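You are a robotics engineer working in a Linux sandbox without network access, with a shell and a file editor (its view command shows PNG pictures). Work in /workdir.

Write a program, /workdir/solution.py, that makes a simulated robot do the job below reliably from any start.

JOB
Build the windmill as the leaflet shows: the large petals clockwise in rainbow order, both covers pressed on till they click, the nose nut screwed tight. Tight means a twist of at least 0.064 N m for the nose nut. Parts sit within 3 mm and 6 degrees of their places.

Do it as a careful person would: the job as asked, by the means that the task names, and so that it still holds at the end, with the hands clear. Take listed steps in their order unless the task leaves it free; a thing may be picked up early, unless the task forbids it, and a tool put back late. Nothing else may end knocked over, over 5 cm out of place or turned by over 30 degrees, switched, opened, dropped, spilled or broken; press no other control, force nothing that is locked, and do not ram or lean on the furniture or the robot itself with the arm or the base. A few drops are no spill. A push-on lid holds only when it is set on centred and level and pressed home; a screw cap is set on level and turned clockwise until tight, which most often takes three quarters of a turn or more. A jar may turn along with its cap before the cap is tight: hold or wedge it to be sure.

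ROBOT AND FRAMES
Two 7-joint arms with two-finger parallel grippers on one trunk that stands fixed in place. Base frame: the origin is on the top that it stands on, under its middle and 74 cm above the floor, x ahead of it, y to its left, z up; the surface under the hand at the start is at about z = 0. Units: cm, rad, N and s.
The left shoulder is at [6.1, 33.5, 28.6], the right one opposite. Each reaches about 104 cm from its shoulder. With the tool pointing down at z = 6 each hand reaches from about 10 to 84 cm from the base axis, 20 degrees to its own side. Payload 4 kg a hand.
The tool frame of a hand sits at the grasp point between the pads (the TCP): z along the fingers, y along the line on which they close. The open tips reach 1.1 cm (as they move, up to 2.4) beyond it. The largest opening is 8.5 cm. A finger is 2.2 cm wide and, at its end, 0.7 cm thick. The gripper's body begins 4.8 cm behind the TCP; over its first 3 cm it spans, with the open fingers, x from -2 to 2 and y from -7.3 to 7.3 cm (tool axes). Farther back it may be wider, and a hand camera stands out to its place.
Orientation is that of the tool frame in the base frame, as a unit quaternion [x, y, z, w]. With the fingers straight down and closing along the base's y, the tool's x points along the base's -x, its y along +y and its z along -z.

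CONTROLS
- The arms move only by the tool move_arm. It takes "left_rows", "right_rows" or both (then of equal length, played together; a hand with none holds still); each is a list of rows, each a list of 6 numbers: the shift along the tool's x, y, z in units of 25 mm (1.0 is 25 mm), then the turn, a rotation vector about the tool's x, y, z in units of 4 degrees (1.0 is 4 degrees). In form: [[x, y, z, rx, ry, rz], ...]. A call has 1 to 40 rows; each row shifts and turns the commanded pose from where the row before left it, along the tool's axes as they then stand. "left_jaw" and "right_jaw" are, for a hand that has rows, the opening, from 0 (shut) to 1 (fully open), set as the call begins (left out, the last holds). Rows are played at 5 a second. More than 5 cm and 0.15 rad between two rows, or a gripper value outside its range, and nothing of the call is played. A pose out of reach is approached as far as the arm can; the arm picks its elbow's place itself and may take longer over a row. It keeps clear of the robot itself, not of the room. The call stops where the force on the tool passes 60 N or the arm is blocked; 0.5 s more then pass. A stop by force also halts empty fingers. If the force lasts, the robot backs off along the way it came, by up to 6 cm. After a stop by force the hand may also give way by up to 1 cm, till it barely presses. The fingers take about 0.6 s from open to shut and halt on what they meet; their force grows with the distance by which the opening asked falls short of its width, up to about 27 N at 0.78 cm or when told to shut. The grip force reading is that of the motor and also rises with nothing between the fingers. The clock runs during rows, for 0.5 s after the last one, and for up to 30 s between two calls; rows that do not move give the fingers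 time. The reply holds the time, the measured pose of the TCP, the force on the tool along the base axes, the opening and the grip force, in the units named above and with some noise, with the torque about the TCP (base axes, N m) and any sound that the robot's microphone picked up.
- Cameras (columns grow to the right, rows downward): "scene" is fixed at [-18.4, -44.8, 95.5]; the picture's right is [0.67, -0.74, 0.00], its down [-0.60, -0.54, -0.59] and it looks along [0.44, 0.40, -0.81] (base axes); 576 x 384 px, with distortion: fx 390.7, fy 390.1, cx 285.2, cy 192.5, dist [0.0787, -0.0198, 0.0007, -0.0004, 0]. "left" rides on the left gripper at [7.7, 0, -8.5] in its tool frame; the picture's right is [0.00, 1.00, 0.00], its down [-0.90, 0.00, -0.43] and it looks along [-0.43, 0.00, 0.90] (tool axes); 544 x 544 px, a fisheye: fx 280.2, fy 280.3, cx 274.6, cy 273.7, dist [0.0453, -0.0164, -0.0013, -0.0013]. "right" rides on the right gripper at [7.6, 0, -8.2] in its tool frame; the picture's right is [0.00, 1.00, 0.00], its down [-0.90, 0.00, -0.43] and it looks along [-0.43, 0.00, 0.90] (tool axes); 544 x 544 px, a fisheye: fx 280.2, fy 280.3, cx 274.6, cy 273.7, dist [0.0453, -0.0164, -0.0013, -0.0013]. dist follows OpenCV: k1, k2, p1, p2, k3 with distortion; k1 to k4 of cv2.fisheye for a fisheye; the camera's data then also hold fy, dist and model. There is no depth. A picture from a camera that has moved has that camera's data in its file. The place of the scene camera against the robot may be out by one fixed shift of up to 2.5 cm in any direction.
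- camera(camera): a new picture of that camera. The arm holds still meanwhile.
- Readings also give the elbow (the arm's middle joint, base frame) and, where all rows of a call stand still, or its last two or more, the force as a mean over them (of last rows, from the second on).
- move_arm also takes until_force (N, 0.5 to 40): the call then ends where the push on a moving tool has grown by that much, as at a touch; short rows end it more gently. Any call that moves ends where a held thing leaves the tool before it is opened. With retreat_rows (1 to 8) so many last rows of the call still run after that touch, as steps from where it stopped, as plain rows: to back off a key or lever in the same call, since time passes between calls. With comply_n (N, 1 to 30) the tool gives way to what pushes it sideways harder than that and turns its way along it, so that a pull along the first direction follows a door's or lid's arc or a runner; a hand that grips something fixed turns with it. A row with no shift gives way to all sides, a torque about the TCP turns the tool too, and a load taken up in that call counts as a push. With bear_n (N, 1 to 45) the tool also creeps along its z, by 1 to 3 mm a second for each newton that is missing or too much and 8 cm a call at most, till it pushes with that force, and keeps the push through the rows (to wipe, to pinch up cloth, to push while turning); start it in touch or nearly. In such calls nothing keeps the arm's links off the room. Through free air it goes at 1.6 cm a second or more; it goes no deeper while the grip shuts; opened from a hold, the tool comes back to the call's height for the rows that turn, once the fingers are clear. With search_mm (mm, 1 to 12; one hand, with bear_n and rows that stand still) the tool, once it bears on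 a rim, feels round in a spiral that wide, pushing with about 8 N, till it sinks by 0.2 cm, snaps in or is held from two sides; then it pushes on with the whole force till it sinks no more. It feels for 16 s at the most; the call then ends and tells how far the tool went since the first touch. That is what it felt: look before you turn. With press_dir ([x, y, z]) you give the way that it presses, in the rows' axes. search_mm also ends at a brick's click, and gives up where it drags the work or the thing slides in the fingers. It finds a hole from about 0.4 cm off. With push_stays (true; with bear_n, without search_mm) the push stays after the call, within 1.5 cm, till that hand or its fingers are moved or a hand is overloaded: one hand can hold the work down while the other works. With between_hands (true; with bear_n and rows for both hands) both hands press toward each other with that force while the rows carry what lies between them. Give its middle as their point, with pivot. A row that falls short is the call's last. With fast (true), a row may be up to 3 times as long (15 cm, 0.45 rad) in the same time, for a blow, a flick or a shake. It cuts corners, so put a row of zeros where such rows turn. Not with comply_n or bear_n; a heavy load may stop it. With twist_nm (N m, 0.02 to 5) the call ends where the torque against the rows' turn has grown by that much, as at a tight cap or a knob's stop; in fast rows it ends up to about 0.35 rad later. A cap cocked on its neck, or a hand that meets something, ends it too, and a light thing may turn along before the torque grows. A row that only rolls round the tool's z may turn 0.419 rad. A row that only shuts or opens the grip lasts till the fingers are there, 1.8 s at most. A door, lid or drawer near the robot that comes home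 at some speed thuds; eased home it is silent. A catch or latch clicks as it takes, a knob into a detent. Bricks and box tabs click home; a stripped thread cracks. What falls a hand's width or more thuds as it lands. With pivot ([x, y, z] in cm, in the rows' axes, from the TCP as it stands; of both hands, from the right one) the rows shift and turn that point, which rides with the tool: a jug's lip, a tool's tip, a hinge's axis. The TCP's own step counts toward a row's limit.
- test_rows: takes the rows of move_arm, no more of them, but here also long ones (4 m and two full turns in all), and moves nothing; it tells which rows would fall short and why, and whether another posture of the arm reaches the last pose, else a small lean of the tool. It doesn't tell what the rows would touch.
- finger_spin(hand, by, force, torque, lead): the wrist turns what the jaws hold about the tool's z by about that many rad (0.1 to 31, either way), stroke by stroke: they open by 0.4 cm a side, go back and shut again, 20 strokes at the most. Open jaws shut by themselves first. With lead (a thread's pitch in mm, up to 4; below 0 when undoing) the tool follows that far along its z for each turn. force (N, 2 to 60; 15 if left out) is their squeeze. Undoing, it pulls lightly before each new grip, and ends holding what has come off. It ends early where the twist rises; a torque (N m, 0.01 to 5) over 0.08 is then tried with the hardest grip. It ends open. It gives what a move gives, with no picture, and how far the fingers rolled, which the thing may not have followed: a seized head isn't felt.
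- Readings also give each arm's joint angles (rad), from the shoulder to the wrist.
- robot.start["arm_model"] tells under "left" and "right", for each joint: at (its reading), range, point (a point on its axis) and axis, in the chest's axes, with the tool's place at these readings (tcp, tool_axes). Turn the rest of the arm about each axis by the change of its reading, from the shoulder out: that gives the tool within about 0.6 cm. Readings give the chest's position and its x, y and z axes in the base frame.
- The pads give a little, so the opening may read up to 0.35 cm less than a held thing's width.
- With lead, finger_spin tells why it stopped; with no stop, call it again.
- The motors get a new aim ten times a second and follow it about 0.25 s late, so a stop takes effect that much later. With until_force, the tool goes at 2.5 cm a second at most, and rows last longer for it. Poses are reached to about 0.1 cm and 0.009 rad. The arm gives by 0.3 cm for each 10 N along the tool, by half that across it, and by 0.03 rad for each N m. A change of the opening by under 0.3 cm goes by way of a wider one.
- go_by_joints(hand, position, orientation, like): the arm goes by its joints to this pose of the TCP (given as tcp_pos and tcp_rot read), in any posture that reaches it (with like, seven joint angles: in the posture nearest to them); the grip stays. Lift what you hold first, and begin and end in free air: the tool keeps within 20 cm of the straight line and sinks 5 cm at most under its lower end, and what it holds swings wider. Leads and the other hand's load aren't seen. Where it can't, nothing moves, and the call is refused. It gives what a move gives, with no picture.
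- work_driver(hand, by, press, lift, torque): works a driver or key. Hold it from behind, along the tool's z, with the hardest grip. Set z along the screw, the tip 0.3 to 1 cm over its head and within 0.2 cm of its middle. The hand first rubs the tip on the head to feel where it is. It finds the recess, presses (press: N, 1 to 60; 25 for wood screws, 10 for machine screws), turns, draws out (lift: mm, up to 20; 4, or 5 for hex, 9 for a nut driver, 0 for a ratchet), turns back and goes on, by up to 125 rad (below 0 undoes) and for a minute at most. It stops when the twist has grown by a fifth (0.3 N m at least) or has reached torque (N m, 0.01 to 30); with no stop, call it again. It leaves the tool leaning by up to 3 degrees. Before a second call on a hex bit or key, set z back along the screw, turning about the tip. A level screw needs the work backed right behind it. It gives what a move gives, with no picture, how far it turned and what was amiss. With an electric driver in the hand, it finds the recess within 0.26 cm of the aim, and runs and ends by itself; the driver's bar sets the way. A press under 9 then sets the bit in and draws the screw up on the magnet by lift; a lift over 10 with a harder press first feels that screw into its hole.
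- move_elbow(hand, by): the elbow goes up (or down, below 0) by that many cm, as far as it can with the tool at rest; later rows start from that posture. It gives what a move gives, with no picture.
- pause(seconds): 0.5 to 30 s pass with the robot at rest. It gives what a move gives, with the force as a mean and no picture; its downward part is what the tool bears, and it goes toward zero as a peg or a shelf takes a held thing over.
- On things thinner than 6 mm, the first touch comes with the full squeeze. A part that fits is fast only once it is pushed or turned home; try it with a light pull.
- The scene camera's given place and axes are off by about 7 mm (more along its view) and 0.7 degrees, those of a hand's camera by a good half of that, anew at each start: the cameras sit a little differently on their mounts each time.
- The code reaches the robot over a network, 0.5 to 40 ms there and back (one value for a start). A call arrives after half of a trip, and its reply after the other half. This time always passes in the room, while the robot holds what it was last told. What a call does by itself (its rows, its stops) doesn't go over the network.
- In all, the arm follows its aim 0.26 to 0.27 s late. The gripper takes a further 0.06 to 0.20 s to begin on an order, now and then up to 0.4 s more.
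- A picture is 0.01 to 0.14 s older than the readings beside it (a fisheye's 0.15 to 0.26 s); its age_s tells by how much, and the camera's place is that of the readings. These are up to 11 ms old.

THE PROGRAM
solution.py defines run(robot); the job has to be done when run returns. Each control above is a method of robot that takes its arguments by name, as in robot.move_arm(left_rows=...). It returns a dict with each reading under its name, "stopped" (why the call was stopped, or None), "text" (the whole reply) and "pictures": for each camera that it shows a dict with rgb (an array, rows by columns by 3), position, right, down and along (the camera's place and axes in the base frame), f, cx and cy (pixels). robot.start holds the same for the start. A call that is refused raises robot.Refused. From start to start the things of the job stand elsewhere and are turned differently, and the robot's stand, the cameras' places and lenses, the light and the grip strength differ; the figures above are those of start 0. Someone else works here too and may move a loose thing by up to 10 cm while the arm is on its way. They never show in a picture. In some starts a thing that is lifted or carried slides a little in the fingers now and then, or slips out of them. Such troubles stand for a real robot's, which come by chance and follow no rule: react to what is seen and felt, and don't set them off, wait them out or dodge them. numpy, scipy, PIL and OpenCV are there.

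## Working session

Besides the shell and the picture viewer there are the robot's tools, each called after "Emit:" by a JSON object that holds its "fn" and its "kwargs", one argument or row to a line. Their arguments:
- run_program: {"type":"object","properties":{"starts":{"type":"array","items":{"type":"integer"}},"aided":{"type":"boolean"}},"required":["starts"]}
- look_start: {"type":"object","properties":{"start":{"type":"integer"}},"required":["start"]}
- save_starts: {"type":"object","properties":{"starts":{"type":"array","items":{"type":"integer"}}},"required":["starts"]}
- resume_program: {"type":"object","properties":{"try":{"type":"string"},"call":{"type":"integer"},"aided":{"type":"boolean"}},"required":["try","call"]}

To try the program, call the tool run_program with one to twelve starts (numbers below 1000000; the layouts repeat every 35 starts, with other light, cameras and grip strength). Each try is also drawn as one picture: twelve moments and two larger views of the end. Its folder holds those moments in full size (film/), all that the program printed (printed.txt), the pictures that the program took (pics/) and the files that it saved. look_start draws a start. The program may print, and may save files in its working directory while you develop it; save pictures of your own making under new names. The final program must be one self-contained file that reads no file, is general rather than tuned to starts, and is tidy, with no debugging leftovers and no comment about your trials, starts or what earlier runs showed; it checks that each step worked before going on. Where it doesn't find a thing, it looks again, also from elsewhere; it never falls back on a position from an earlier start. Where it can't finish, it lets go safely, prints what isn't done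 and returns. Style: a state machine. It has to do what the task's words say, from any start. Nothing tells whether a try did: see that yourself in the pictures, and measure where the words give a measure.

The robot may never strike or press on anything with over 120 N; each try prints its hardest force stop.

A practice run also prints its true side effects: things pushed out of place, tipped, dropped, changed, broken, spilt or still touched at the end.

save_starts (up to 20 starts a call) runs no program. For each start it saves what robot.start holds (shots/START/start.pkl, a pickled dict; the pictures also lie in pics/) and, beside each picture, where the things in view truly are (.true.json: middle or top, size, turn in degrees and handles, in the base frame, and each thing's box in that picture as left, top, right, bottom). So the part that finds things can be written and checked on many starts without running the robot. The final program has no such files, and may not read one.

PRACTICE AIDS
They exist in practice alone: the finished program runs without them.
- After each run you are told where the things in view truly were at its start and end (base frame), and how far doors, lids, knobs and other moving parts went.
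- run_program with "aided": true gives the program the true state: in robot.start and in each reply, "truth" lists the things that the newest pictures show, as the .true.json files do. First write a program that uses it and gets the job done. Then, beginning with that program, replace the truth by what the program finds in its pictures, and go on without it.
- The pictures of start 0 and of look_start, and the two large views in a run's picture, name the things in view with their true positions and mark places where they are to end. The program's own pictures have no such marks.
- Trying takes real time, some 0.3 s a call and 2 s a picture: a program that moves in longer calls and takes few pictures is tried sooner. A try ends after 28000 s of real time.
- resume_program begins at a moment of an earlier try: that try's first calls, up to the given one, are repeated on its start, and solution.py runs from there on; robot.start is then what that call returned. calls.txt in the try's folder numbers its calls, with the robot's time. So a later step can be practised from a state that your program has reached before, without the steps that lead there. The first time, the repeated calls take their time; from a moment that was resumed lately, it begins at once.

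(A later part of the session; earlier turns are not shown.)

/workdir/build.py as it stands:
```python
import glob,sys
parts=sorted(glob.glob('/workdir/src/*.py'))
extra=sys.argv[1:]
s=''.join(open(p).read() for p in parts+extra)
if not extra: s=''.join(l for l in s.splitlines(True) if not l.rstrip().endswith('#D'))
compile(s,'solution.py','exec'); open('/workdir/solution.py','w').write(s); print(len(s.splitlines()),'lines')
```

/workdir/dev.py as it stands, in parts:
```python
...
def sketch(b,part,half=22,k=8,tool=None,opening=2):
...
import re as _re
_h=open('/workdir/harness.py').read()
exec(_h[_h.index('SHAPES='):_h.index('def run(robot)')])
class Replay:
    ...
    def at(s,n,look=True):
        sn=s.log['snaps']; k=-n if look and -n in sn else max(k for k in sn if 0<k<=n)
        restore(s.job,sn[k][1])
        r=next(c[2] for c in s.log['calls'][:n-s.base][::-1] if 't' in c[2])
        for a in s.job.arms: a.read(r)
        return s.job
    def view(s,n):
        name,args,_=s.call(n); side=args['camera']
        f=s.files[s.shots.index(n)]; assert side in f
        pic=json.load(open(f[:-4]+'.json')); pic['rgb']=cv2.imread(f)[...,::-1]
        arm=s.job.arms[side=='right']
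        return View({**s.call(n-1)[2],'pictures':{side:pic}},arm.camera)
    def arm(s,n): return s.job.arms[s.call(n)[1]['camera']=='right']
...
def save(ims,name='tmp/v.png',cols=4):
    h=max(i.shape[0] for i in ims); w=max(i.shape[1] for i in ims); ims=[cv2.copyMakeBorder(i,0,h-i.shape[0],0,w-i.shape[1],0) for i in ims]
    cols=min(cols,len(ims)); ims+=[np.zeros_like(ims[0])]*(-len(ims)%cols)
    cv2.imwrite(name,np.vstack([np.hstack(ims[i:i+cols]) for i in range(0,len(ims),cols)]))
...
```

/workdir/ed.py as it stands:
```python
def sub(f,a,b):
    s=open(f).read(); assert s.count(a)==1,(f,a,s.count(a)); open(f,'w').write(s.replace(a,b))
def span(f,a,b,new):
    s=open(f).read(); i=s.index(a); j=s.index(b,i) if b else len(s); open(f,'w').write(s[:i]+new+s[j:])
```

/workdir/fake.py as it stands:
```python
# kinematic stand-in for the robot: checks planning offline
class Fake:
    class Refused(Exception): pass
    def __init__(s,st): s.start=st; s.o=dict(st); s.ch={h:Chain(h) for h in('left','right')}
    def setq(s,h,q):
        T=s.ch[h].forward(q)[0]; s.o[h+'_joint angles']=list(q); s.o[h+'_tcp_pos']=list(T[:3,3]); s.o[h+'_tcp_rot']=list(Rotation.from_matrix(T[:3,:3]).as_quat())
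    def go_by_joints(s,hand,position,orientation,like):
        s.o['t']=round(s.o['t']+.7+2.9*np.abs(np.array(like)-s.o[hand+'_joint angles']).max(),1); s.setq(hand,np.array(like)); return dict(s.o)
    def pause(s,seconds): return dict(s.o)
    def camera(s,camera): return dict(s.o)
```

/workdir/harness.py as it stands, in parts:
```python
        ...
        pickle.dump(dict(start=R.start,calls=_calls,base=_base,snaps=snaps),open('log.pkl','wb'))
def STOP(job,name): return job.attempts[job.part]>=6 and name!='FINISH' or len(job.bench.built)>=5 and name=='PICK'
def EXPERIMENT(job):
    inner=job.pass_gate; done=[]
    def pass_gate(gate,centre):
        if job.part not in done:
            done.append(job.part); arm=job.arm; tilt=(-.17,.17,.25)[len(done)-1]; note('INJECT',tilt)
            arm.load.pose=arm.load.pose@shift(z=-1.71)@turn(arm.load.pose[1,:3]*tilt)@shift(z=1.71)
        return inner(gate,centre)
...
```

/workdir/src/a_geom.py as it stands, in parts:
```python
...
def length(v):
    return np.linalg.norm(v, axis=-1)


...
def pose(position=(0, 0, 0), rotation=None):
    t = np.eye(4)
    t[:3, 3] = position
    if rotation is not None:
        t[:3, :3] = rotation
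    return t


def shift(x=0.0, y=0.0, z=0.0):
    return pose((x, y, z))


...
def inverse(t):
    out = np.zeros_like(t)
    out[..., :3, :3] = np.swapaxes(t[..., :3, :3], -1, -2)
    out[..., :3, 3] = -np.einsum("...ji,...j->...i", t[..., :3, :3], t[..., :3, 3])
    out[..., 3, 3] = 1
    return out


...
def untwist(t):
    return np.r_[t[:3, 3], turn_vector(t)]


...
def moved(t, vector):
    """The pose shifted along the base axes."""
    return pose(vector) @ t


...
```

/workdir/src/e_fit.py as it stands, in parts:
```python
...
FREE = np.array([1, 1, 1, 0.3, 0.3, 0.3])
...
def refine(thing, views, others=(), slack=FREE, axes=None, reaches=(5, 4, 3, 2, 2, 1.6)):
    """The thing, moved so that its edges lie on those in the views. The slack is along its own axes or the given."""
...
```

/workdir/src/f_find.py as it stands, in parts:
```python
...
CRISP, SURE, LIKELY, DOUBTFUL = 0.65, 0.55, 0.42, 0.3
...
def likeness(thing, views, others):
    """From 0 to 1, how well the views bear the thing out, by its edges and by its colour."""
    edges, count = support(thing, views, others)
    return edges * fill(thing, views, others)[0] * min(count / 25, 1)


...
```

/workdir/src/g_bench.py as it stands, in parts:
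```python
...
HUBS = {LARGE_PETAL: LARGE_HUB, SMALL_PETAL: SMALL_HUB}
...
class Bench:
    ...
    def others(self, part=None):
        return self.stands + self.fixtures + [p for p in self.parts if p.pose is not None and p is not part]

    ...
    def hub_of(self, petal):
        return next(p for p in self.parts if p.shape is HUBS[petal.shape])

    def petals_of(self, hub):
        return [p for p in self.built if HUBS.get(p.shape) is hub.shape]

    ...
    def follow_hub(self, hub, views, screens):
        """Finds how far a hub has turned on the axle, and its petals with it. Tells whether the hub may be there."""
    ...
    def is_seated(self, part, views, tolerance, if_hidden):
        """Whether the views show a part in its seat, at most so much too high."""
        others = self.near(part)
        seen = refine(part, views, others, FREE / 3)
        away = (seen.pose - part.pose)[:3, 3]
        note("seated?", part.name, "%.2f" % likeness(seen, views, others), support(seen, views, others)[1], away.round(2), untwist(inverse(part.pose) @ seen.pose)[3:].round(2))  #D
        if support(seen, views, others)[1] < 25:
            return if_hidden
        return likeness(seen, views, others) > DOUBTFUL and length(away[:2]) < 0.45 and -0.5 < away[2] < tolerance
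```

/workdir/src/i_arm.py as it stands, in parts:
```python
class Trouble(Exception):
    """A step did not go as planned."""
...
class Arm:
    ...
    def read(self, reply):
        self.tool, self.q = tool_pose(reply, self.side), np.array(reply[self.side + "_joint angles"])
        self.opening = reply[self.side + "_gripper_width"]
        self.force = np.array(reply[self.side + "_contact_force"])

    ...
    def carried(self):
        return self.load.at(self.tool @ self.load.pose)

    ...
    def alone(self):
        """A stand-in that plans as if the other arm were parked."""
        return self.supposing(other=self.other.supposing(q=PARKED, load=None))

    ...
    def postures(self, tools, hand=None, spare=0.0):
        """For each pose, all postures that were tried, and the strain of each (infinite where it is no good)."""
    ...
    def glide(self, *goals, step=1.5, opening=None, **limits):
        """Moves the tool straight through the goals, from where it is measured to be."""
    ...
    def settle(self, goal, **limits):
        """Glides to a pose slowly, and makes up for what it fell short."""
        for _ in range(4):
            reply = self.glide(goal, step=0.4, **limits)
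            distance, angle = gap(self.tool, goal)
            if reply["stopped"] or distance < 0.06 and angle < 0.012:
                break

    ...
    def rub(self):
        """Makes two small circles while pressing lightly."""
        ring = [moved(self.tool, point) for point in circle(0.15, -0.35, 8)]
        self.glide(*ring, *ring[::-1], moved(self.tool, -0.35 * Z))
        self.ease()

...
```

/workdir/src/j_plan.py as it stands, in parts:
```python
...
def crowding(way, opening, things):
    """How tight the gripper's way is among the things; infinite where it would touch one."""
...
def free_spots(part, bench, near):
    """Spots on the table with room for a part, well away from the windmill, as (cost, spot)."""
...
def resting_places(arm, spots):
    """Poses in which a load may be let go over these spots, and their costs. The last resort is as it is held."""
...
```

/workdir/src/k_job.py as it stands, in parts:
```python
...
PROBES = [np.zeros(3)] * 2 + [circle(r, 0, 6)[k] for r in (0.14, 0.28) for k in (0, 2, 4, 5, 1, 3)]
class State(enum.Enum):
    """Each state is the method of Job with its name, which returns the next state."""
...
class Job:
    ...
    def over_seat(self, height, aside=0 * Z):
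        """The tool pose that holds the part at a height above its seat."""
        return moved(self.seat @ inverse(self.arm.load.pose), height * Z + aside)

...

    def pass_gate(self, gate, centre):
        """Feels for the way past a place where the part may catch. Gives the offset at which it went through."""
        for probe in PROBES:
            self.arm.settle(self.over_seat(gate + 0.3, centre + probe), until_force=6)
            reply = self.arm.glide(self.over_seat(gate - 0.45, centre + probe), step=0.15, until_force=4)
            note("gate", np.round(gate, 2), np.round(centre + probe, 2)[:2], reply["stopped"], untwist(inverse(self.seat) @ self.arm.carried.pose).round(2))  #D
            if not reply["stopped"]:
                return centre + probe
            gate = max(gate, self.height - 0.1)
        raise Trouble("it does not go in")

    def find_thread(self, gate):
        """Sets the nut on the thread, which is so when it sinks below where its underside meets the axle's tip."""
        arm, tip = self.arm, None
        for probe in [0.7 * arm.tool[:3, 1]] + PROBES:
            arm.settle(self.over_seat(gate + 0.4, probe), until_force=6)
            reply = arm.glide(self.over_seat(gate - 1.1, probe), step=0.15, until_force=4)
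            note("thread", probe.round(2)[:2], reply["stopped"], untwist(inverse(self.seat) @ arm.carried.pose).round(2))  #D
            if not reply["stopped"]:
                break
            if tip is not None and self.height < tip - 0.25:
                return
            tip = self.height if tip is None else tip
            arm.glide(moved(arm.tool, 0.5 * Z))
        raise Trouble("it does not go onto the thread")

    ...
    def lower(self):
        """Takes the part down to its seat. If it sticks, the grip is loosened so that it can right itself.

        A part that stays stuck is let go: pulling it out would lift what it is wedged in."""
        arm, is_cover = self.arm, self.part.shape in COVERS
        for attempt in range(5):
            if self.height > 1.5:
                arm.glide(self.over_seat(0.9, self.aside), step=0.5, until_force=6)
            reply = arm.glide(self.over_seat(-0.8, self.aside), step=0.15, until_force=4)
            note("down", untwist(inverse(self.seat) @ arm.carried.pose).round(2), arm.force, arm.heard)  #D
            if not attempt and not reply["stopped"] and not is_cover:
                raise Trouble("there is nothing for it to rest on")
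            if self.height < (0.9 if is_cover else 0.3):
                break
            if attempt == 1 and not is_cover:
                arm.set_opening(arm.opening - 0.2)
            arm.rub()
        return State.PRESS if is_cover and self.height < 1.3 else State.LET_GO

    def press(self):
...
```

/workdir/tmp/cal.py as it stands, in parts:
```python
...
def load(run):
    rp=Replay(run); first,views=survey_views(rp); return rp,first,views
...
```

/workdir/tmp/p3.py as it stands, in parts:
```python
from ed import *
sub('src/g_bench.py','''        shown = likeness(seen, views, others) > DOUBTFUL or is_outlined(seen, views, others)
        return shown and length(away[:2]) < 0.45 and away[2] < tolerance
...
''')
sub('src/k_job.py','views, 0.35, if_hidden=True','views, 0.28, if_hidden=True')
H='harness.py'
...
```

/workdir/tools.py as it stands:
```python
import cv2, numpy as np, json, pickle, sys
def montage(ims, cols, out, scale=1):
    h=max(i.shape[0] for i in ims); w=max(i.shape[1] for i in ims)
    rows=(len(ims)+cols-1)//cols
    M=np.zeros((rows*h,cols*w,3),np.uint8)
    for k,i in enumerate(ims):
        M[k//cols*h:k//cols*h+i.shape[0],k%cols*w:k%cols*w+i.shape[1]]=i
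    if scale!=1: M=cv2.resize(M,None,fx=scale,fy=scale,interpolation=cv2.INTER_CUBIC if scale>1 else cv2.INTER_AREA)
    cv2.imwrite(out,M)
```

```bash
cd /workdir && ls runs | tail -3; cut -c1-130 $(ls -d runs/*_start2 | tail -1)/notes.txt | grep -v "hold \|shut\|confirm"
```

```text
017_start2
018_start2
019_start2
[187 358] HAND_OVER
[187 358] LAY_DOWN
[191 372] rest True [-0.01 -0.1 -0.07 -0. 0. 0. ]
[196 377] PLAN red petal  right cost 3.1 w 1.17 dir [ 0.21 -0. 0.98] [29. 35. 1.]
[213 406] INSERT
[220 421] hub 0.68 0.002 [0 0 0 0 0 0]
[220 421] INJECT -0.17
[225 428] gate 1.71 [0. 0.] None [ 0.01 -0.1 1.24 -0. 0. 0. ]
[225 428] LOWER
[226 429] down [ 0.03 -0.03 0.87 -0. 0. -0. ] [-0.8 0.3 1.1] 
[229 436] down [ 0.01 -0.1 0.84 -0. -0. -0.01] [-0.9 0.3 0.3] 
[232 442] down [-0. -0.07 0.57 -0. -0. -0.01] [0.1 0.5 0.1] 
[234 448] down [ 0.11 0.01 -0.4 -0. -0. 0. ] [0.3 0.7 0.6] 
[238 452] hub 0.7 0.01 [1. 0. 0. 0. 0. 0.]
[238 452] seated? red petal 0.93 212 [ 0.01 0.05 -0.03] [ 0.01 0.07 -0.01]
[240 455] PLAN orange petal  right cost 20.7 w 1.17 dir [-0.95 -0. 0.31] [ 17. -61. 1.]
[257 484] HAND_OVER
[257 484] LAY_DOWN
[260 492] rest True [-0.04 -0.08 -0.01 0. 0. -0. ]
[266 499] PLAN orange petal  right cost 8.2 w 1.17 dir [-0.74 -0. 0.67] [ 17. -61. 1.]
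[283 520] INSERT
[283 520] refused right [-2.03 0.606 0.113 2.251 -0.925 1.035 -2.489] [ 0.046 0.445 0.218 1.713 -0.127 1.669 -2.563]
[291 538] hub 0.62 -0.01 [0.9 0. 0. 0. 0. 0. ]
[291 538] INJECT 0.17
[296 544] gate 1.71 [0. 0.] STOP2 [ 0.04 -0.01 2.19 -0. -0.01 0. ]
[299 546] gate 2.09 [0. 0.] STOP2 [-0.06 -0.02 2.46 -0. -0.01 0. ]
[302 549] gate 2.36 [0.14 0. ] STOP3 [-0.02 0.18 2.65 0. -0. 0. ]
[307 553] gate 2.55 [-0.07 0.12] STOP6 [-0.08 -0.13 2.55 0. 0. -0. ]
[312 558] gate 2.55 [-0.07 -0.12] STOP4 [ 0.16 -0.02 2.75 -0. 0. 0.01]
[314 560] gate 2.65 [ 0.07 -0.12] STOP4 [ 0.08 0.06 2.72 -0. -0. -0. ]
[319 564] gate 2.65 [0.07 0.12] STOP6 [-0.18 0.02 2.53 -0. 0.01 0. ]
[323 568] gate 2.65 [-0.14 0. ] STOP4 [ 0.08 -0.17 2.75 -0. 0. -0. ]
[325 570] gate 2.65 [0.28 0. ] STOP5 [-0.07 0.21 2.58 -0. 0. 0. ]
[330 576] gate 2.65 [-0.14 0.24] STOP6 [-0.25 -0.19 2.49 0.01 0. 0. ]
[334 579] gate 2.65 [-0.14 -0.24] STOP3 [ 0.18 -0.03 2.81 -0. 0.01 0. ]
[336 581] gate 2.71 [ 0.14 -0.24] STOP4 [ 0.31 0.21 2.85 0. -0. 0. ]
[340 585] gate 2.75 [0.14 0.24] None [-0.3 0.08 2.4 -0. 0.01 -0. ]
[340 585] LOWER
[342 588] down [-0.38 0.08 2.39 0. 0.01 0. ] [-0.3 -0.4 -0.4] 
[346 595] down [-0.32 0.08 2.41 0. 0. -0.01] [-0.1 -1.2 1.3] 
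[351 603] down [-0.35 0.1 2.36 0. 0. -0. ] [0. 0.1 1.8] 
[355 610] down [-0.33 0.05 2.39 -0. 0. -0. ] [0.2 0.5 1.3] 
[359 617] down [-0.37 0.07 2.35 0. 0.01 0. ] [-0.9 -0.5 0.8] 
[365 626] hub 0.7 0.01 [1.3 0. 0. 0. 0. 0. ]
[365 626] seated? orange petal 0.05 180 [0.09 0.09 0.17] [ 0.01 -0.06 0. ]
[367 629] INSPECT
[379 649] hub 0.67 -0.006 [1.1 0. 0. 0. 0. 0.1]
[379 649] seated? red petal 0.81 467 [ 0.07 0.01 -0.01] [-0.01 0.08 -0.01]
[379 649] seated? orange petal 0.05 523 [ 0.05 -0.01 0.07] [ 0.04 0.03 -0.01]
[379 649] TROUBLE it is not in its seat
[379 649] RECOVER
[379 649] SEARCH
[389 672] in seat? [0.1]
[389 672] found orange petal [ 32.894 -19.983 3.946] 1.19
[389 672] INSPECT
[400 694] hub 0.64 0.001 [0.9 0. 0. 0. 0. 0. ]
[400 694] seated? red petal 0.83 451 [ 0.08 -0.02 -0.01] [-0.01 0.08 -0.01]
[400 694] PLAN orange petal  right cost 11.1 w 1.56 dir [-0. -0.41 0.91] [ 33. -20. 4.]
[417 727] INSERT
[425 752] hub 0.63 0.002 [0.7 0. 0. 0. 0. 0. ]
[430 757] gate 1.71 [0. 0.] None [-0.03 -0.05 1.33 0. 0. 0. ]
[430 757] LOWER
[431 760] down [ 0.07 0.05 -0.1 -0. 0. -0.01] [0.3 0.3 0.4] 
[435 764] hub 0.65 -0.008 [1.8 0. 0. 0. 0. 0. ]
[435 764] seated? orange petal 0.94 208 [ 0.05 -0.02 -0.08] [ 0. 0.07 -0.01]
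[435 764] PLAN yellow petal  left cost 7.7 w 1.56 dir [-0. -0.59 0.81] [ 42. -37. 3.]
[455 795] INSERT
[462 809] hub 0.54 0.005 [1.2 0. 0. 0. 0. 0. ]
[462 809] INJECT 0.25
[467 817] gate 1.71 [0. 0.] None [-0.08 0.07 1.2 -0. 0. 0. ]
[467 817] LOWER
[468 818] down [-0.06 0.06 1.17 -0. 0. 0. ] [-1.1 1.4 1.4] 
[471 825] down [-0.03 0.12 1.12 0. 0. 0.01] [-0.8 0.1 1. ] 
[475 832] down [-0.11 0.08 0.99 0.01 -0. -0. ] [-1.2 -0.9 0.8] 
[478 839] down [-0.11 0.12 0.83 0.01 -0. -0. ] [-2.1 0. 2.2] 
[481 845] down [-0.09 0.1 0.75 0.01 -0. 0. ] [-1.1 -0.4 0.8] 
[487 854] hub 0.61 -0.012 [1.4 0.4 0. 0. 0. 0.4]
[487 854] seated? yellow petal 0.44 219 [-0.16 0.37 0.2 ] [0.04 0.03 0.06]
[488 856] PLAN green petal  right cost 5.0 w 1.17 dir [ 0.21 -0. 0.98] [26. 17. 1.]
[488 856] stop
[488 856] real 510 cpu 46 MB 502
```

```bash
cd /workdir && cat > tmp/p5.py <<'EOF'
from ed import *
J='src/k_job.py'
span(J,'    def pass_gate(','    def find_thread','''    def pass_gate(self, gate, centre):
        """Feels for the way past a place where the part may catch. Gives the offset at which it went through."""
        level = gate
        for probe in PROBES:
            self.arm.settle(self.over_seat(level + 0.3, centre + probe), until_force=6)
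            reply = self.arm.glide(self.over_seat(level - 0.45, centre + probe), step=0.15, until_force=4)
            note("gate", np.round(level, 2), np.round(centre + probe, 2)[:2], reply["stopped"], untwist(inverse(self.seat) @ self.arm.carried.pose).round(2))  #D
            if not reply["stopped"]:
                return centre + probe
            level = max(level, self.height - 0.1)
            if level > gate + 0.45:
                break
        raise Trouble("it does not go in")

''')
sub(J,'        for attempt in range(5):\n','        for attempt in range(9):\n')
sub(J,'''            arm.rub()
        return State.PRESS if is_cover''','''            arm.rub()
            self.inspection_due = True
        return State.PRESS if is_cover''')
sub('src/g_bench.py','''        seen = refine(part, views, others, FREE / 3)
        away = (seen''','''        fits = [refine(part.at(moved(part.pose, up * Z)), views, others, FREE / 3) for up in (0, 0.5)]
        seen = max(fits, key=lambda fit: likeness(fit, views, others) + 0.05 * (fit is fits[0]))
        away = (seen''')
sub('src/g_bench.py','''        return likeness(seen, views, others) > DOUBTFUL and length(away[:2]) < 0.45 and -0.5''','''        enough = SURE if part.shape.blades else LIKELY
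        return likeness(seen, views, others) > enough and length(away[:2]) < 0.45 and -0.5''')
H='harness.py'
span(H,'def STOP(',None,'''def STOP(job,name): return job.attempts[job.part]>=7 and name!='FINISH'
def EXPERIMENT(job): pass
''')
EOF
PYTHONPATH=. python3 tmp/p5.py && python3 build.py harness.py && cat > tmp/t19.py <<'EOF'
exec(open('/workdir/dev.py').read())
def note(*a): pass
for run in sys.argv[1:]:
    rp=Replay(run); L=[l.split() for l in open(rp.dir+'/notes.txt')]
    for i,t in enumerate(L):
        if t[2]=='INSPECT':
            n0=int(t[0][1:]); n1=int(L[i+1][0][1:]); ns=[n for n in rp.shots if n0<n<=n1]; job=rp.at(ns[-1]); b=job.bench; views=[rp.view(n) for n in ns]; top=b.built[-1]
            if top.shape in HUBS: b.follow_hub(b.hub_of(top),views,[])
            grp=b.petals_of(b.hub_of(top)) if top.shape in HUBS else [top]
            out=[]
            for dz in (0,.2,.4,.6,1):
                r=0
                for p in grp:
                    P=p.pose; p.pose=moved(P,-dz*Z); r+=bool(b.is_seated(p,views,.28,True)); p.pose=P
                out.append(r)
            print(run,top.name,len(views),out,flush=True)
EOF
python3 tmp/t19.py 016_start9 016_start6 & python3 tmp/t19.py 016_start10 016_start13; wait
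```

```text
2658 lines
016_start9 purple petal 3 [6, 6, 0, 0, 0]
016_start10 purple petal 3 [6, 5, 0, 0, 0]
016_start10 small petal 3 3 [3, 3, 0, 0, 0]
016_start9 small petal 3 3 [3, 3, 0, 0, 0]
016_start10 nose nut 3 [1, 1, 0, 0, 0]
016_start9 nose nut 3 [1, 1, 0, 0, 0]
016_start6 purple petal 3 [6, 6, 0, 0, 0]
016_start13 purple petal 3 [6, 4, 0, 0, 0]
016_start6 small petal 3 3 [3, 3, 0, 0, 0]
016_start6 nose nut 3 [1, 1, 0, 0, 0]
016_start13 small petal 3 3 [3, 3, 0, 0, 0]
016_start13 nose nut 3 [1, 1, 0, 0, 0]
```

Emit:
{"fn": "run_program", "kwargs": {
  "starts": [3,2,11,12,14,16]
}}

```text
start 3: the program ran to its end; ended at 1429 s after 829 calls; force stops 0; side effects: mill petal small is still touched; picture: runs/020_start3/film.png
truly, at the start (base frame, cm): axle collar middle [28.0, 50.0, 0.7], turned -120.0 degrees; large hub middle [14.9, 66.9, 2.0], turned -6.0 degrees; large petal middle [17.1, 47.3, 1.2], turned 145.0 degrees; large petal middle [4.1, 13.5, 1.2], turned -57.0 degrees; large petal middle [19.1, 22.5, 1.2], turned -166.0 degrees; large petal middle [39.1, 46.7, 1.2], turned 125.0 degrees; large petal middle [27.6, -1.3, 1.6], turned 12.0 degrees; large petal middle [28.9, 33.4, 1.2], turned -8.0 degrees; small hub middle [29.7, -23.9, 2.0], turned -46.0 degrees; small petal middle [54.0, -3.5, 1.4], turned 90.0 degrees; small petal middle [49.6, -12.9, 1.4], turned 7.0 degrees; small petal middle [38.1, 8.8, 1.4], turned 179.0 degrees; large hub cover middle [31.6, 63.5, 0.8], turned -144.0 degrees; small hub cover middle [8.6, -15.7, 0.8], turned -152.0 degrees; nose nut middle [33.2, 15.4, 0.9], turned 17.0 degrees; leaflet middle [58.1, 47.6, 13.3], turned -90.0 degrees
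truly, at the end (base frame, cm): large hub middle [29.0, 22.0, 6.0], turned -84.0 degrees; large petal middle [28.3, 29.8, 6.4], turned 96.0 degrees; large petal middle [35.4, 26.6, 6.4], turned 36.0 degrees; large petal middle [36.1, 18.8, 6.4], turned -24.0 degrees; large petal middle [29.8, 14.3, 6.4], turned -84.0 degrees; large petal middle [22.6, 17.5, 6.4], turned -144.0 degrees; large petal middle [21.9, 25.3, 6.4], turned 156.0 degrees; small hub middle [29.0, 22.0, 11.1], turned -30.0 degrees; small petal middle [54.0, -3.5, 1.4], turned 90.0 degrees; small petal middle [33.2, 19.7, 11.1], turned -29.0 degrees; small petal middle [29.0, 26.8, 22.8], turned 90.0 degrees; large hub cover middle [29.0, 22.0, 8.3], turned 113.0 degrees; small hub cover middle [8.6, -15.7, 0.8], turned -152.0 degrees; nose nut middle [26.0, -11.1, 0.9], turned 136.0 degrees; windmill stick middle [42.1, 22.0, 8.0], turned -90.0 degrees; leaflet middle [58.1, 47.6, 13.3], turned -90.0 degrees
large hub: something is no longer where it was
small petal 2: it or its seat has shifted
small petal 2: it or its seat has shifted
small petal 2: there is no place to lay it down
small petal 2: there is no place to lay it down

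start 2: the program did not end by itself; ended at 1058 s after 604 calls; force stops 0; side effects: mill petal small is still touched; picture: runs/020_start2/film.png
truly, at the start (base frame, cm): axle collar middle [29.9, 22.9, 0.7], turned -13.0 degrees; large hub middle [20.6, 29.6, 2.0], turned 165.0 degrees; large petal middle [23.3, -6.0, 1.2], turned -83.0 degrees; large petal middle [16.5, -61.2, 1.2], turned 9.0 degrees; large petal middle [41.9, -36.6, 2.9], turned -90.0 degrees; large petal middle [45.2, 2.6, 1.4], turned 54.0 degrees; large petal middle [33.4, -36.6, 2.9], turned -90.0 degrees; large petal middle [40.9, 22.6, 1.2], turned 108.0 degrees; small hub middle [45.0, -57.5, 2.0], turned 34.0 degrees; small petal middle [68.1, -27.2, 1.4], turned -4.0 degrees; small petal middle [36.3, -22.8, 1.4], turned -157.0 degrees; small petal middle [58.7, -22.9, 1.4], turned -17.0 degrees; large hub cover middle [43.3, 37.0, 0.8], turned -155.0 degrees; small hub cover middle [25.7, -49.3, 0.8], turned -168.0 degrees; nose nut middle [15.0, -14.5, 0.9], turned 37.0 degrees; leaflet middle [64.4, 12.5, 13.3], turned -92.0 degrees
truly, at the end (base frame, cm): large hub middle [33.9, -13.0, 6.0], turned 179.0 degrees; large petal middle [37.7, -19.9, 6.4], turned -61.0 degrees; large petal middle [29.8, -19.7, 6.4], turned -121.0 degrees; large petal middle [26.1, -12.8, 6.4], turned 179.0 degrees; large petal middle [30.2, -6.1, 6.4], turned 119.0 degrees; large petal middle [38.1, -6.4, 6.4], turned 59.0 degrees; large petal middle [41.8, -13.2, 6.4], turned -1.0 degrees; small hub middle [34.0, -13.0, 11.1], turned 102.0 degrees; small petal middle [68.1, -27.2, 1.4], turned -4.0 degrees; small petal middle [33.0, -8.3, 11.1], turned 103.0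 degrees; small petal middle [58.7, -23.0, 9.4], turned -17.0 degrees; large hub cover middle [33.9, -13.0, 8.3], turned 38.0 degrees; small hub cover middle [25.7, -49.3, 0.8], turned -168.0 degrees; nose nut middle [15.0, -14.5, 0.9], turned 37.0 degrees; windmill stick middle [47.1, -13.0, 8.0], turned -90.0 degrees; leaflet middle [64.4, 12.5, 13.3], turned -92.0 degrees
red petal: the fingers did not close on it as they should

start 11: the program ran to its end; ended at 1446 s after 756 calls; force stops 0; side effects: none; picture: runs/020_start11/film.png
truly, at the start (base frame, cm): axle collar middle [26.7, 1.3, 0.7], turned 17.0 degrees; large hub middle [21.8, 21.4, 2.0], turned -43.0 degrees; large petal middle [15.4, -11.0, 1.2], turned -146.0 degrees; large petal middle [21.7, -42.7, 1.2], turned -103.0 degrees; large petal middle [35.1, -44.3, 1.2], turned 98.0 degrees; large petal middle [46.3, 9.4, 1.2], turned 86.0 degrees; large petal middle [40.3, -22.7, 1.2], turned 71.0 degrees; large petal middle [16.4, 3.6, 1.2], turned 10.0 degrees; small hub middle [33.9, -56.6, 2.0], turned 19.0 degrees; small petal middle [63.2, -35.3, 1.4], turned 15.0 degrees; small petal middle [51.8, -45.1, 1.4], turned -10.0 degrees; small petal middle [51.0, -24.0, 2.6], turned 0.0 degrees; large hub cover middle [40.2, 28.4, 0.8], turned 158.0 degrees; small hub cover middle [8.1, -51.1, 0.8], turned 49.0 degrees; nose nut middle [25.8, -21.7, 0.9], turned 140.0 degrees; leaflet middle [63.2, 16.9, 13.3], turned -94.0 degrees
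truly, at the end (base frame, cm): large hub middle [34.0, -13.0, 6.0], turned -55.0 degrees; large petal middle [30.6, -20.1, 6.4], turned -115.0 degrees; large petal middle [26.2, -13.6, 6.4], turned -175.0 degrees; large petal middle [29.6, -6.5, 6.4], turned 125.0 degrees; large petal middle [41.8, -12.4, 6.4], turned 5.0 degrees; large petal middle [38.4, -19.5, 6.4], turned -55.0 degrees; small hub middle [34.0, -13.0, 11.1], turned 92.0 degrees; small petal middle [30.0, -15.6, 11.1], turned -148.0 degrees; small petal middle [33.8, -8.3, 11.1], turned 92.0 degrees; small petal middle [38.2, -15.2, 11.1], turned -28.0 degrees; large hub cover middle [34.0, -13.0, 8.3], turned 147.0 degrees; small hub cover middle [34.0, -13.0, 13.4], turned -157.0 degrees; nose nut middle [34.0, -13.0, 15.2], turned 157.0 degrees
The windmill is built.

start 12: the program ran to its end; ended at 1552 s after 819 calls; force stops 0; side effects: none; picture: runs/020_start12/film.png
truly, at the start (base frame, cm): axle collar middle [25.9, -15.4, 0.7], turned 85.0 degrees; large hub middle [25.0, 38.1, 2.0], turned -151.0 degrees; large petal middle [44.7, 6.3, 1.2], turned 95.0 degrees; large petal middle [11.7, -11.9, 1.2], turned 57.0 degrees; large petal middle [63.3, -15.3, 1.2], turned 113.0 degrees; large petal middle [14.2, 15.7, 1.2], turned 170.0 degrees; large petal middle [33.4, -26.6, 2.9], turned -90.0 degrees; large petal middle [29.5, 19.8, 1.8], turned -89.0 degrees; small hub middle [51.1, -46.7, 2.0], turned -86.0 degrees; small petal middle [44.8, -35.3, 1.4], turned 29.0 degrees; small petal middle [47.7, -11.1, 1.1], turned -3.0 degrees; small petal middle [34.1, -13.1, 1.4], turned 19.0 degrees; large hub cover middle [46.0, 22.2, 0.8], turned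 -119.0 degrees; small hub cover middle [56.1, -37.9, 0.8], turned -98.0 degrees; nose nut middle [26.0, -0.8, 0.9], turned 154.0 degrees; windmill stick middle [47.1, -3.0, 8.0], turned -90.0 degrees
truly, at the end (base frame, cm): large hub middle [34.1, -3.0, 6.0], turned -104.0 degrees; large petal middle [39.6, -8.5, 6.4], turned -44.0 degrees; large petal middle [32.0, -10.6, 6.4], turned -104.0 degrees; large petal middle [26.5, -5.0, 6.4], turned -164.0 degrees; large petal middle [28.5, 2.5, 6.4], turned 136.0 degrees; large petal middle [36.1, 4.5, 6.4], turned 76.0 degrees; large petal middle [41.6, -1.0, 6.4], turned 16.0 degrees; small hub middle [34.1, -3.1, 11.1], turned -59.0 degrees; small petal middle [36.4, 1.1, 11.1], turned 61.0 degrees; small petal middle [36.5, -7.1, 11.1], turned -59.0 degrees; small petal middle [29.3, -3.2, 11.1], turned -179.0 degrees; large hub cover middle [34.1, -3.0, 8.3], turned -165.0 degrees; small hub cover middle [34.1, -3.1, 13.4], turned 9.0 degrees; nose nut middle [34.0, -3.0, 15.2], turned 138.0 degrees
nose nut: something is no longer where it was
The windmill is built.

start 14: the program ran to its end; ended at 1581 s after 797 calls; force stops 0; side effects: none; picture: runs/020_start14/film.png
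truly, at the start (base frame, cm): axle collar middle [23.1, -12.2, 0.7], turned -93.0 degrees; large hub middle [20.6, 47.4, 2.0], turned -31.0 degrees; large petal middle [26.4, 33.2, 1.2], turned 115.0 degrees; large petal middle [19.9, -21.6, 2.9], turned -90.0 degrees; large petal middle [32.5, -35.3, 1.2], turned -161.0 degrees; large petal middle [38.4, 29.2, 1.2], turned 78.0 degrees; large petal middle [52.6, -23.4, 1.2], turned -15.0 degrees; large petal middle [35.8, 12.8, 1.2], turned 22.0 degrees; small hub middle [22.0, -47.9, 2.0], turned -167.0 degrees; small petal middle [60.3, -32.7, 1.4], turned 36.0 degrees; small petal middle [32.6, -23.3, 1.4], turned 24.0 degrees; small petal middle [11.7, -0.5, 1.4], turned 154.0 degrees; large hub cover middle [36.9, 46.3, 0.8], turned -89.0 degrees; small hub cover middle [7.2, -21.4, 0.8], turned -121.0 degrees; nose nut middle [50.0, -10.3, 0.9], turned 18.0 degrees; windmill stick middle [42.1, 2.0, 8.0], turned -90.0 degrees
truly, at the end (base frame, cm): large hub middle [29.0, 2.0, 6.0], turned 32.0 degrees; large petal middle [22.2, 5.8, 6.4], turned 152.0 degrees; large petal middle [28.9, 9.8, 6.4], turned 92.0 degrees; large petal middle [35.8, 6.0, 6.4], turned 32.0 degrees; large petal middle [35.8, -1.9, 6.4], turned -28.0 degrees; large petal middle [22.3, -2.0, 6.4], turned -148.0 degrees; small hub middle [29.0, 2.0, 11.1], turned 164.0 degrees; small petal middle [30.2, -2.7, 11.1], turned -76.0 degrees; small petal middle [32.5, 5.4, 11.1], turned 44.0 degrees; small petal middle [24.4, 3.3, 11.1], turned 164.0 degrees; large hub cover middle [29.0, 2.0, 8.3], turned -151.0 degrees; small hub cover middle [29.0, 2.0, 13.4], turned -97.0 degrees; nose nut middle [29.0, 2.0, 15.2], turned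 7.0 degrees
The windmill is built.

start 16: the program ran to its end; ended at 1530 s after 808 calls; force stops 0; side effects: none; picture: runs/020_start16/film.png
truly, at the start (base frame, cm): axle collar middle [37.4, 9.4, 0.7], turned 9.0 degrees; large hub middle [17.9, 58.0, 2.0], turned -132.0 degrees; large petal middle [33.6, 40.6, 2.9], turned 90.0 degrees; large petal middle [55.0, -18.1, 1.2], turned 28.0 degrees; large petal middle [22.1, 12.7, 1.2], turned -147.0 degrees; large petal middle [45.4, 47.4, 1.2], turned -17.0 degrees; large petal middle [31.7, 0.9, 1.5], turned -172.0 degrees; large petal middle [45.4, 64.5, 1.2], turned 107.0 degrees; small hub middle [8.5, 13.0, 2.0], turned -136.0 degrees; small petal middle [23.7, -10.1, 1.4], turned 152.0 degrees; small petal middle [66.7, 7.4, 1.4], turned 51.0 degrees; small petal middle [52.2, 12.1, 1.4], turned 147.0 degrees; large hub cover middle [30.7, 27.7, 0.8], turned -77.0 degrees; small hub cover middle [37.0, -38.5, 0.8], turned 178.0 degrees; nose nut middle [14.7, -10.5, 0.9], turned 103.0 degrees; windmill stick middle [47.1, 17.0, 8.0], turned -90.0 degrees
truly, at the end (base frame, cm): large hub middle [34.0, 17.0, 6.0], turned -97.0 degrees; large petal middle [41.2, 20.0, 6.4], turned 23.0 degrees; large petal middle [40.2, 12.2, 6.4], turned -37.0 degrees; large petal middle [33.0, 9.2, 6.4], turned -97.0 degrees; large petal middle [26.8, 14.0, 6.4], turned -157.0 degrees; large petal middle [27.8, 21.8, 6.4], turned 143.0 degrees; large petal middle [35.0, 24.7, 6.4], turned 83.0 degrees; small hub middle [34.0, 17.0, 11.1], turned -168.0 degrees; small petal middle [29.3, 15.9, 11.1], turned -168.0 degrees; small petal middle [37.2, 13.4, 11.1], turned -48.0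 degrees; small petal middle [35.4, 21.5, 11.1], turned 72.0 degrees; large hub cover middle [34.0, 17.0, 8.3], turned -52.0 degrees; small hub cover middle [34.0, 17.0, 13.4], turned -142.0 degrees; nose nut middle [34.0, 17.0, 15.2], turned 147.0 degrees
large hub: something is no longer where it was
The windmill is built.
```

```bash
cd /workdir && python3 summ.py 020 | grep -v "refused\|thread \[-\?0\.[1-9]"
```

```text
== 020_start2
181 TROUBLE the fingers did not close on it as they should <red petal left>
195 found red petal [23.352 -5.979 1.151] 0.67 
356 find_hold 2 0.76 [ 0.36 0.02 0.18 -0.02 -0.43 0. ] <blue petal right>
585 PLAN small petal 2  right cost 24.2 w 1.2 dir [0. 0.99 0.1 ] [ 59. -23. 1.] <small petal 2 right>
== 020_start3
203 TROUBLE something is no longer where it was <large hub left>
214 found large hub [ 9.785 64.154 2.025] 0.0 
268 found red petal [20.493 49.246 1.181] 0.67 <large hub left>
372 PLAN green petal  right cost 22.1 w 1.17 dir [-0.21 -0. 0.98] [39. 47. 1.] <green petal right>
399 PLAN green petal  right cost 19.6 w 1.17 dir [-0. -0. 1.] [23. 52. 1.] <green petal right>
425 PLAN green petal  left cost 20.6 w 1.17 dir [-0.74 -0. 0.67] [20. 55. 1.] <green petal left>
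461 PLAN green petal  left cost 21.0 w 1.17 dir [-0.74 -0. 0.67] [20. 55. 1.] <green petal left>
484 PLAN green petal  left cost 21.7 w 1.17 dir [-0.41 -0. 0.91] [20. 55. 1.] <green petal left>
600 hub 0.4 -0.006 [4. 0. 0. 0. 0. 0.1] <purple petal right>
789 find_hold 2 0.69 [ 0.02 -0.11 0.19 0.03 -0.01 0.04] 
807 hub 0.67 -2.111 [0.5 0. 0.9] 
807 TROUBLE it or its seat has shifted 
818 hub 0.73 2.095 [0. 1. 0.9] 
818 TROUBLE it or its seat has shifted 
822 TROUBLE there is no place to lay it down 
826 TROUBLE there is no place to lay it down 
826 stop 
826 real 1511 cpu 209 MB 756 
== 020_start11
382 hub 0.33 0.003 [4.1 0. 0. 0. 0. 0. ] <purple petal right>
485 hub 0.69 0.086 [0 0 0] <small hub right>
670 find_hold 2 0.61 [-0.3 -0.06 -0.05 -0.01 0.07 0. ] <small cover right>
726 thread [0. 0.] STOP8 [ 0.05 -0.03 0.42 0. -0.01 0. ] 
756 real 1689 cpu 198 MB 821 
== 020_start12
142 TROUBLE something is no longer where it was <nose nut clearing left>
157 found nose nut [27.919 5.464 0.9 ] 0.0 
371 find_hold 2 0.86 [ 0.16 -0. 0.42 -0. 0.07 0.02] <green petal right>
554 confirm 0.13 172 0.82 [-0.06 0.02 -0.01 0. -0.02 0.01] <small petal 1 right>
607 confirm 0.39 163 0.81 [ 0.03 -0.04 -0.03 0.01 -0.01 0.01] <small petal 2 left>
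659 confirm 0.19 122 0.79 [-0.05 0. 0.04 0.04 -0.03 0.03] <small petal 3 right>
792 thread [0. 0.] STOP9 [-0.03 -0.06 0.42 -0. 0. -0. ] 
818 real 1754 cpu 205 MB 792 
== 020_start14
132 find_hold 2 0.63 [ 0.64 0.03 -0.85 0.05 -0.19 0.01] <small petal 2 clearing right>
568 find_hold 2 0.54 [ 0.21 -0.01 -0.16 0.01 0.01 0.01] <small petal 2 right>
716 press 10 16.18 [-0.5 0.2 2.1] <small cover left>
719 press 18 15.62 [-0.3 0. 1.2] snap 
757 thread [0. 0.] STOP9 [ 0.06 0.03 0.42 -0.01 -0. 0. ] 
784 seated? nose nut 0.65 145 [ 0.01 -0.17 0.5 ] [ 0.01 -0.01 -0.02] 
794 real 1823 cpu 222 MB 834 
== 020_start16
165 TROUBLE something is no longer where it was <large hub left>
176 found large hub [12.081 51.581 2.025] 0.0 
209 gate 10.24 [0. 0.] STOP6 [ 0.1 -0.06 10.17 -0. -0. 0. ] <large hub right>
246 hub 0.68 0.103 [0 0 0 0 0 0] <red petal left>
551 find_hold 2 0.75 [ 0.18 -0.01 0.02 0.02 -0.04 0.02] <small petal 1 left>
777 thread [ 0.5 -0.49] STOP5 [-0.02 -0.64 1.05 0. 0. 0. ] <nose nut left>
780 thread [0. 0.] STOP9 [-0.01 -0.02 0.48 0. -0. -0. ] 
808 real 1789 cpu 198 MB 776 
```

```bash
cd /workdir && tail -8 runs/020_start2/notes.txt | cut -c1-150; cat runs/020_start2/printed.txt | tail -5; tail -4 runs/020_start2/calls.txt; ls runs/020_start2; free -m; nproc; echo; awk '{n=substr($1,2)+0} n>=372 && n<=520' runs/020_start3/notes.txt | cut -c1-130 | grep -v "shut\|confirm"; tail -28 runs/020_start3/notes.txt | cut -c1-130
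```

```text
[581 1025] down [-0.02 -0.07 0.05 -0.01 0. -0. ] [0. 0.2 0.5] 
[585 1030] hub 0.55 -0.032 [1. 0. 0.]
[585 1030] seated? small petal 1 0.87 156 [-0.02 0.08 0.26] [-0. 0.03 0.01]
[585 1030] PLAN small petal 2  right cost 24.2 w 1.2 dir [0. 0.99 0.1 ] [ 59. -23. 1.]
[594 1047] confirm 0.90 365 0.91 [ 0. -0.02 -0.04 0.02 -0.01 0. ]
[600 1054] shut 1.23 of 1.2
[604 1058] hold [0.79 0.01 0.01] False 0.83 1.23
[604 1058] HAND_OVER
red petal: the fingers did not close on it as they should
601 1054.9 s move_arm
602 1056.5 s move_arm
603 1057.5 s pause
604 1057.5 s camera
calls.txt
film
film.png
notes.txt
pics
printed.txt
solution.py
               total        used        free      shared  buff/cache   available
Mem:            3991         273        3820          13          42        3718
Swap:              0           0           0
2

[372 682] hub 0.65 0.05 [2.9 0. 0. 0. 0. 0. ]
[372 682] seated? yellow petal 0.91 220 [ 0.02 -0.06 0.06] [-0.01 0.06 0. ]
[372 682] PLAN green petal  right cost 22.1 w 1.17 dir [-0.21 -0. 0.98] [39. 47. 1.]
[391 713] hold [0.86 0.03 0.03] False 0.90 1.22
[391 713] HAND_OVER
[391 713] LAY_DOWN
[395 726] rest True [-0.1 -0.11 0.15 -0. 0. -0. ]
[399 730] PLAN green petal  right cost 19.6 w 1.17 dir [-0. -0. 1.] [23. 52. 1.]
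[417 758] hold [0.91 0.03 0.02] False 0.94 1.18
[417 758] HAND_OVER
[417 758] LAY_DOWN
[420 765] rest True [ 0.07 -0.05 0.03 -0. 0. -0. ]
[425 771] PLAN green petal  left cost 20.6 w 1.17 dir [-0.74 -0. 0.67] [20. 55. 1.]
[445 800] hold [0.83 0.06 0.03] True 0.93 1.2
[453 819] find_hold 2 0.85 [ 0.1 0.01 -0.04 0.02 0. 0. ]
[453 819] HAND_OVER
[453 819] LAY_DOWN
[456 827] rest True [-0.03 -0.12 -0.02 -0. 0. -0. ]
[461 832] PLAN green petal  left cost 21.0 w 1.17 dir [-0.74 -0. 0.67] [20. 55. 1.]
[476 860] hold [0.9 0.08 0.02] False 0.93 1.23
[476 860] HAND_OVER
[476 860] LAY_DOWN
[479 867] rest True [-0.11 -0.13 -0.04 -0. 0. 0. ]
[484 873] PLAN green petal  left cost 21.7 w 1.17 dir [-0.41 -0. 0.91] [20. 55. 1.]
[500 892] hold [0.88 0.03 0.02] False 0.93 1.18
[500 892] HAND_OVER
[500 892] LAY_DOWN
[503 900] rest True [-0.01 -0.06 0.01 0. 0. -0. ]
[507 904] PLAN green petal  right cost 4.8 w 1.17 dir [ 0.21 -0. 0.98] [20. 55. 1.]
[778 1351] HAND_OVER
[779 1356] refused left [ 1.196 0.668 -0.01 1.115 0.155 1.283 -1.374] [ 0.542 1.052 0. 1.254 -1.298 1.089 -2.512]
[789 1373] find_hold 2 0.69 [ 0.02 -0.11 0.19 0.03 -0.01 0.04]
[795 1381] shut 1.28 of 1.17
[800 1389] hold [0.86 0.04 0.03] False 0.89 1.28
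[800 1389] INSERT
[804 1398] hold [0.81 0.01 0.01] False 0.85 1.28
[807 1402] hold [0.86 0. 0. ] False 0.88 1.28
[807 1402] hub 0.67 -2.111 [0.5 0. 0.9]
[807 1402] TROUBLE it or its seat has shifted
[807 1402] RECOVER
[811 1407] hold [0.86 0. 0. ] False 0.89 1.28
[811 1407] INSERT
[815 1416] hold [0.86 0.01 0. ] False 0.90 1.28
[818 1421] hold [0.88 0. 0.01] False 0.90 1.28
[818 1421] hub 0.73 2.095 [0. 1. 0.9]
[818 1421] TROUBLE it or its seat has shifted
[818 1421] RECOVER
[822 1425] hold [0.87 0. 0. ] False 0.89 1.28
[822 1425] LAY_DOWN
[822 1425] TROUBLE there is no place to lay it down
[822 1425] RECOVER
[826 1429] hold [0.87 0. 0. ] False 0.88 1.28
[826 1429] LAY_DOWN
[826 1429] TROUBLE there is no place to lay it down
[826 1429] RECOVER
[826 1429] stop
[826 1429] real 1511 cpu 209 MB 756
```

```bash
cd /workdir && cat > tmp/t21.py <<'EOF'
exec(open('/workdir/dev.py').read())
rp=Replay('020_start3'); job=rp.at(822); arm=job.arm; part=job.part; b=job.bench
print(arm.side,arm.grip.width,(-arm.grip.pose[:3,2]).round(2),arm.carried.middle)
sp=free_spots(part,b,arm.carried.middle); print([(round(c,1),s[:2]) for c,s in sp])
seats,costs=resting_places(arm,sp); print(len(seats),np.unique(costs.round(0)))
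tools=np.array(seats)@inverse(arm.load.pose); q,st=arm.alone.postures(tools); print(np.isfinite(st.min(1)).sum())
for k in np.flatnonzero(np.isfinite(st.min(1)))[:12]:
    t=tools[k]; print(t[:3,3].round(1),t[:3,2].round(2),st[k].min().round(1),crowding([t,moved(t,6*Z)],1.17,b.others()),crowding([t,t@shift(z=-7)],1.77,b.others()))
save([sketch(b,b.parts[1],50,5)])
EOF
python3 tmp/t21.py
```

```text
right 1.17 [-0. -0.  1.] [28.861 26.812 19.864]
[(np.float64(2.5), array([29.   , 52.002])), (np.float64(2.5), array([26.   , 52.002])), (np.float64(2.5), array([32.   , 52.002])), (np.float64(2.6), array([23.   , 52.002])), (np.float64(2.6), array([35.   , 52.002])), (np.float64(2.6), array([20.   , 52.002]))]
72 [17.]
0
```

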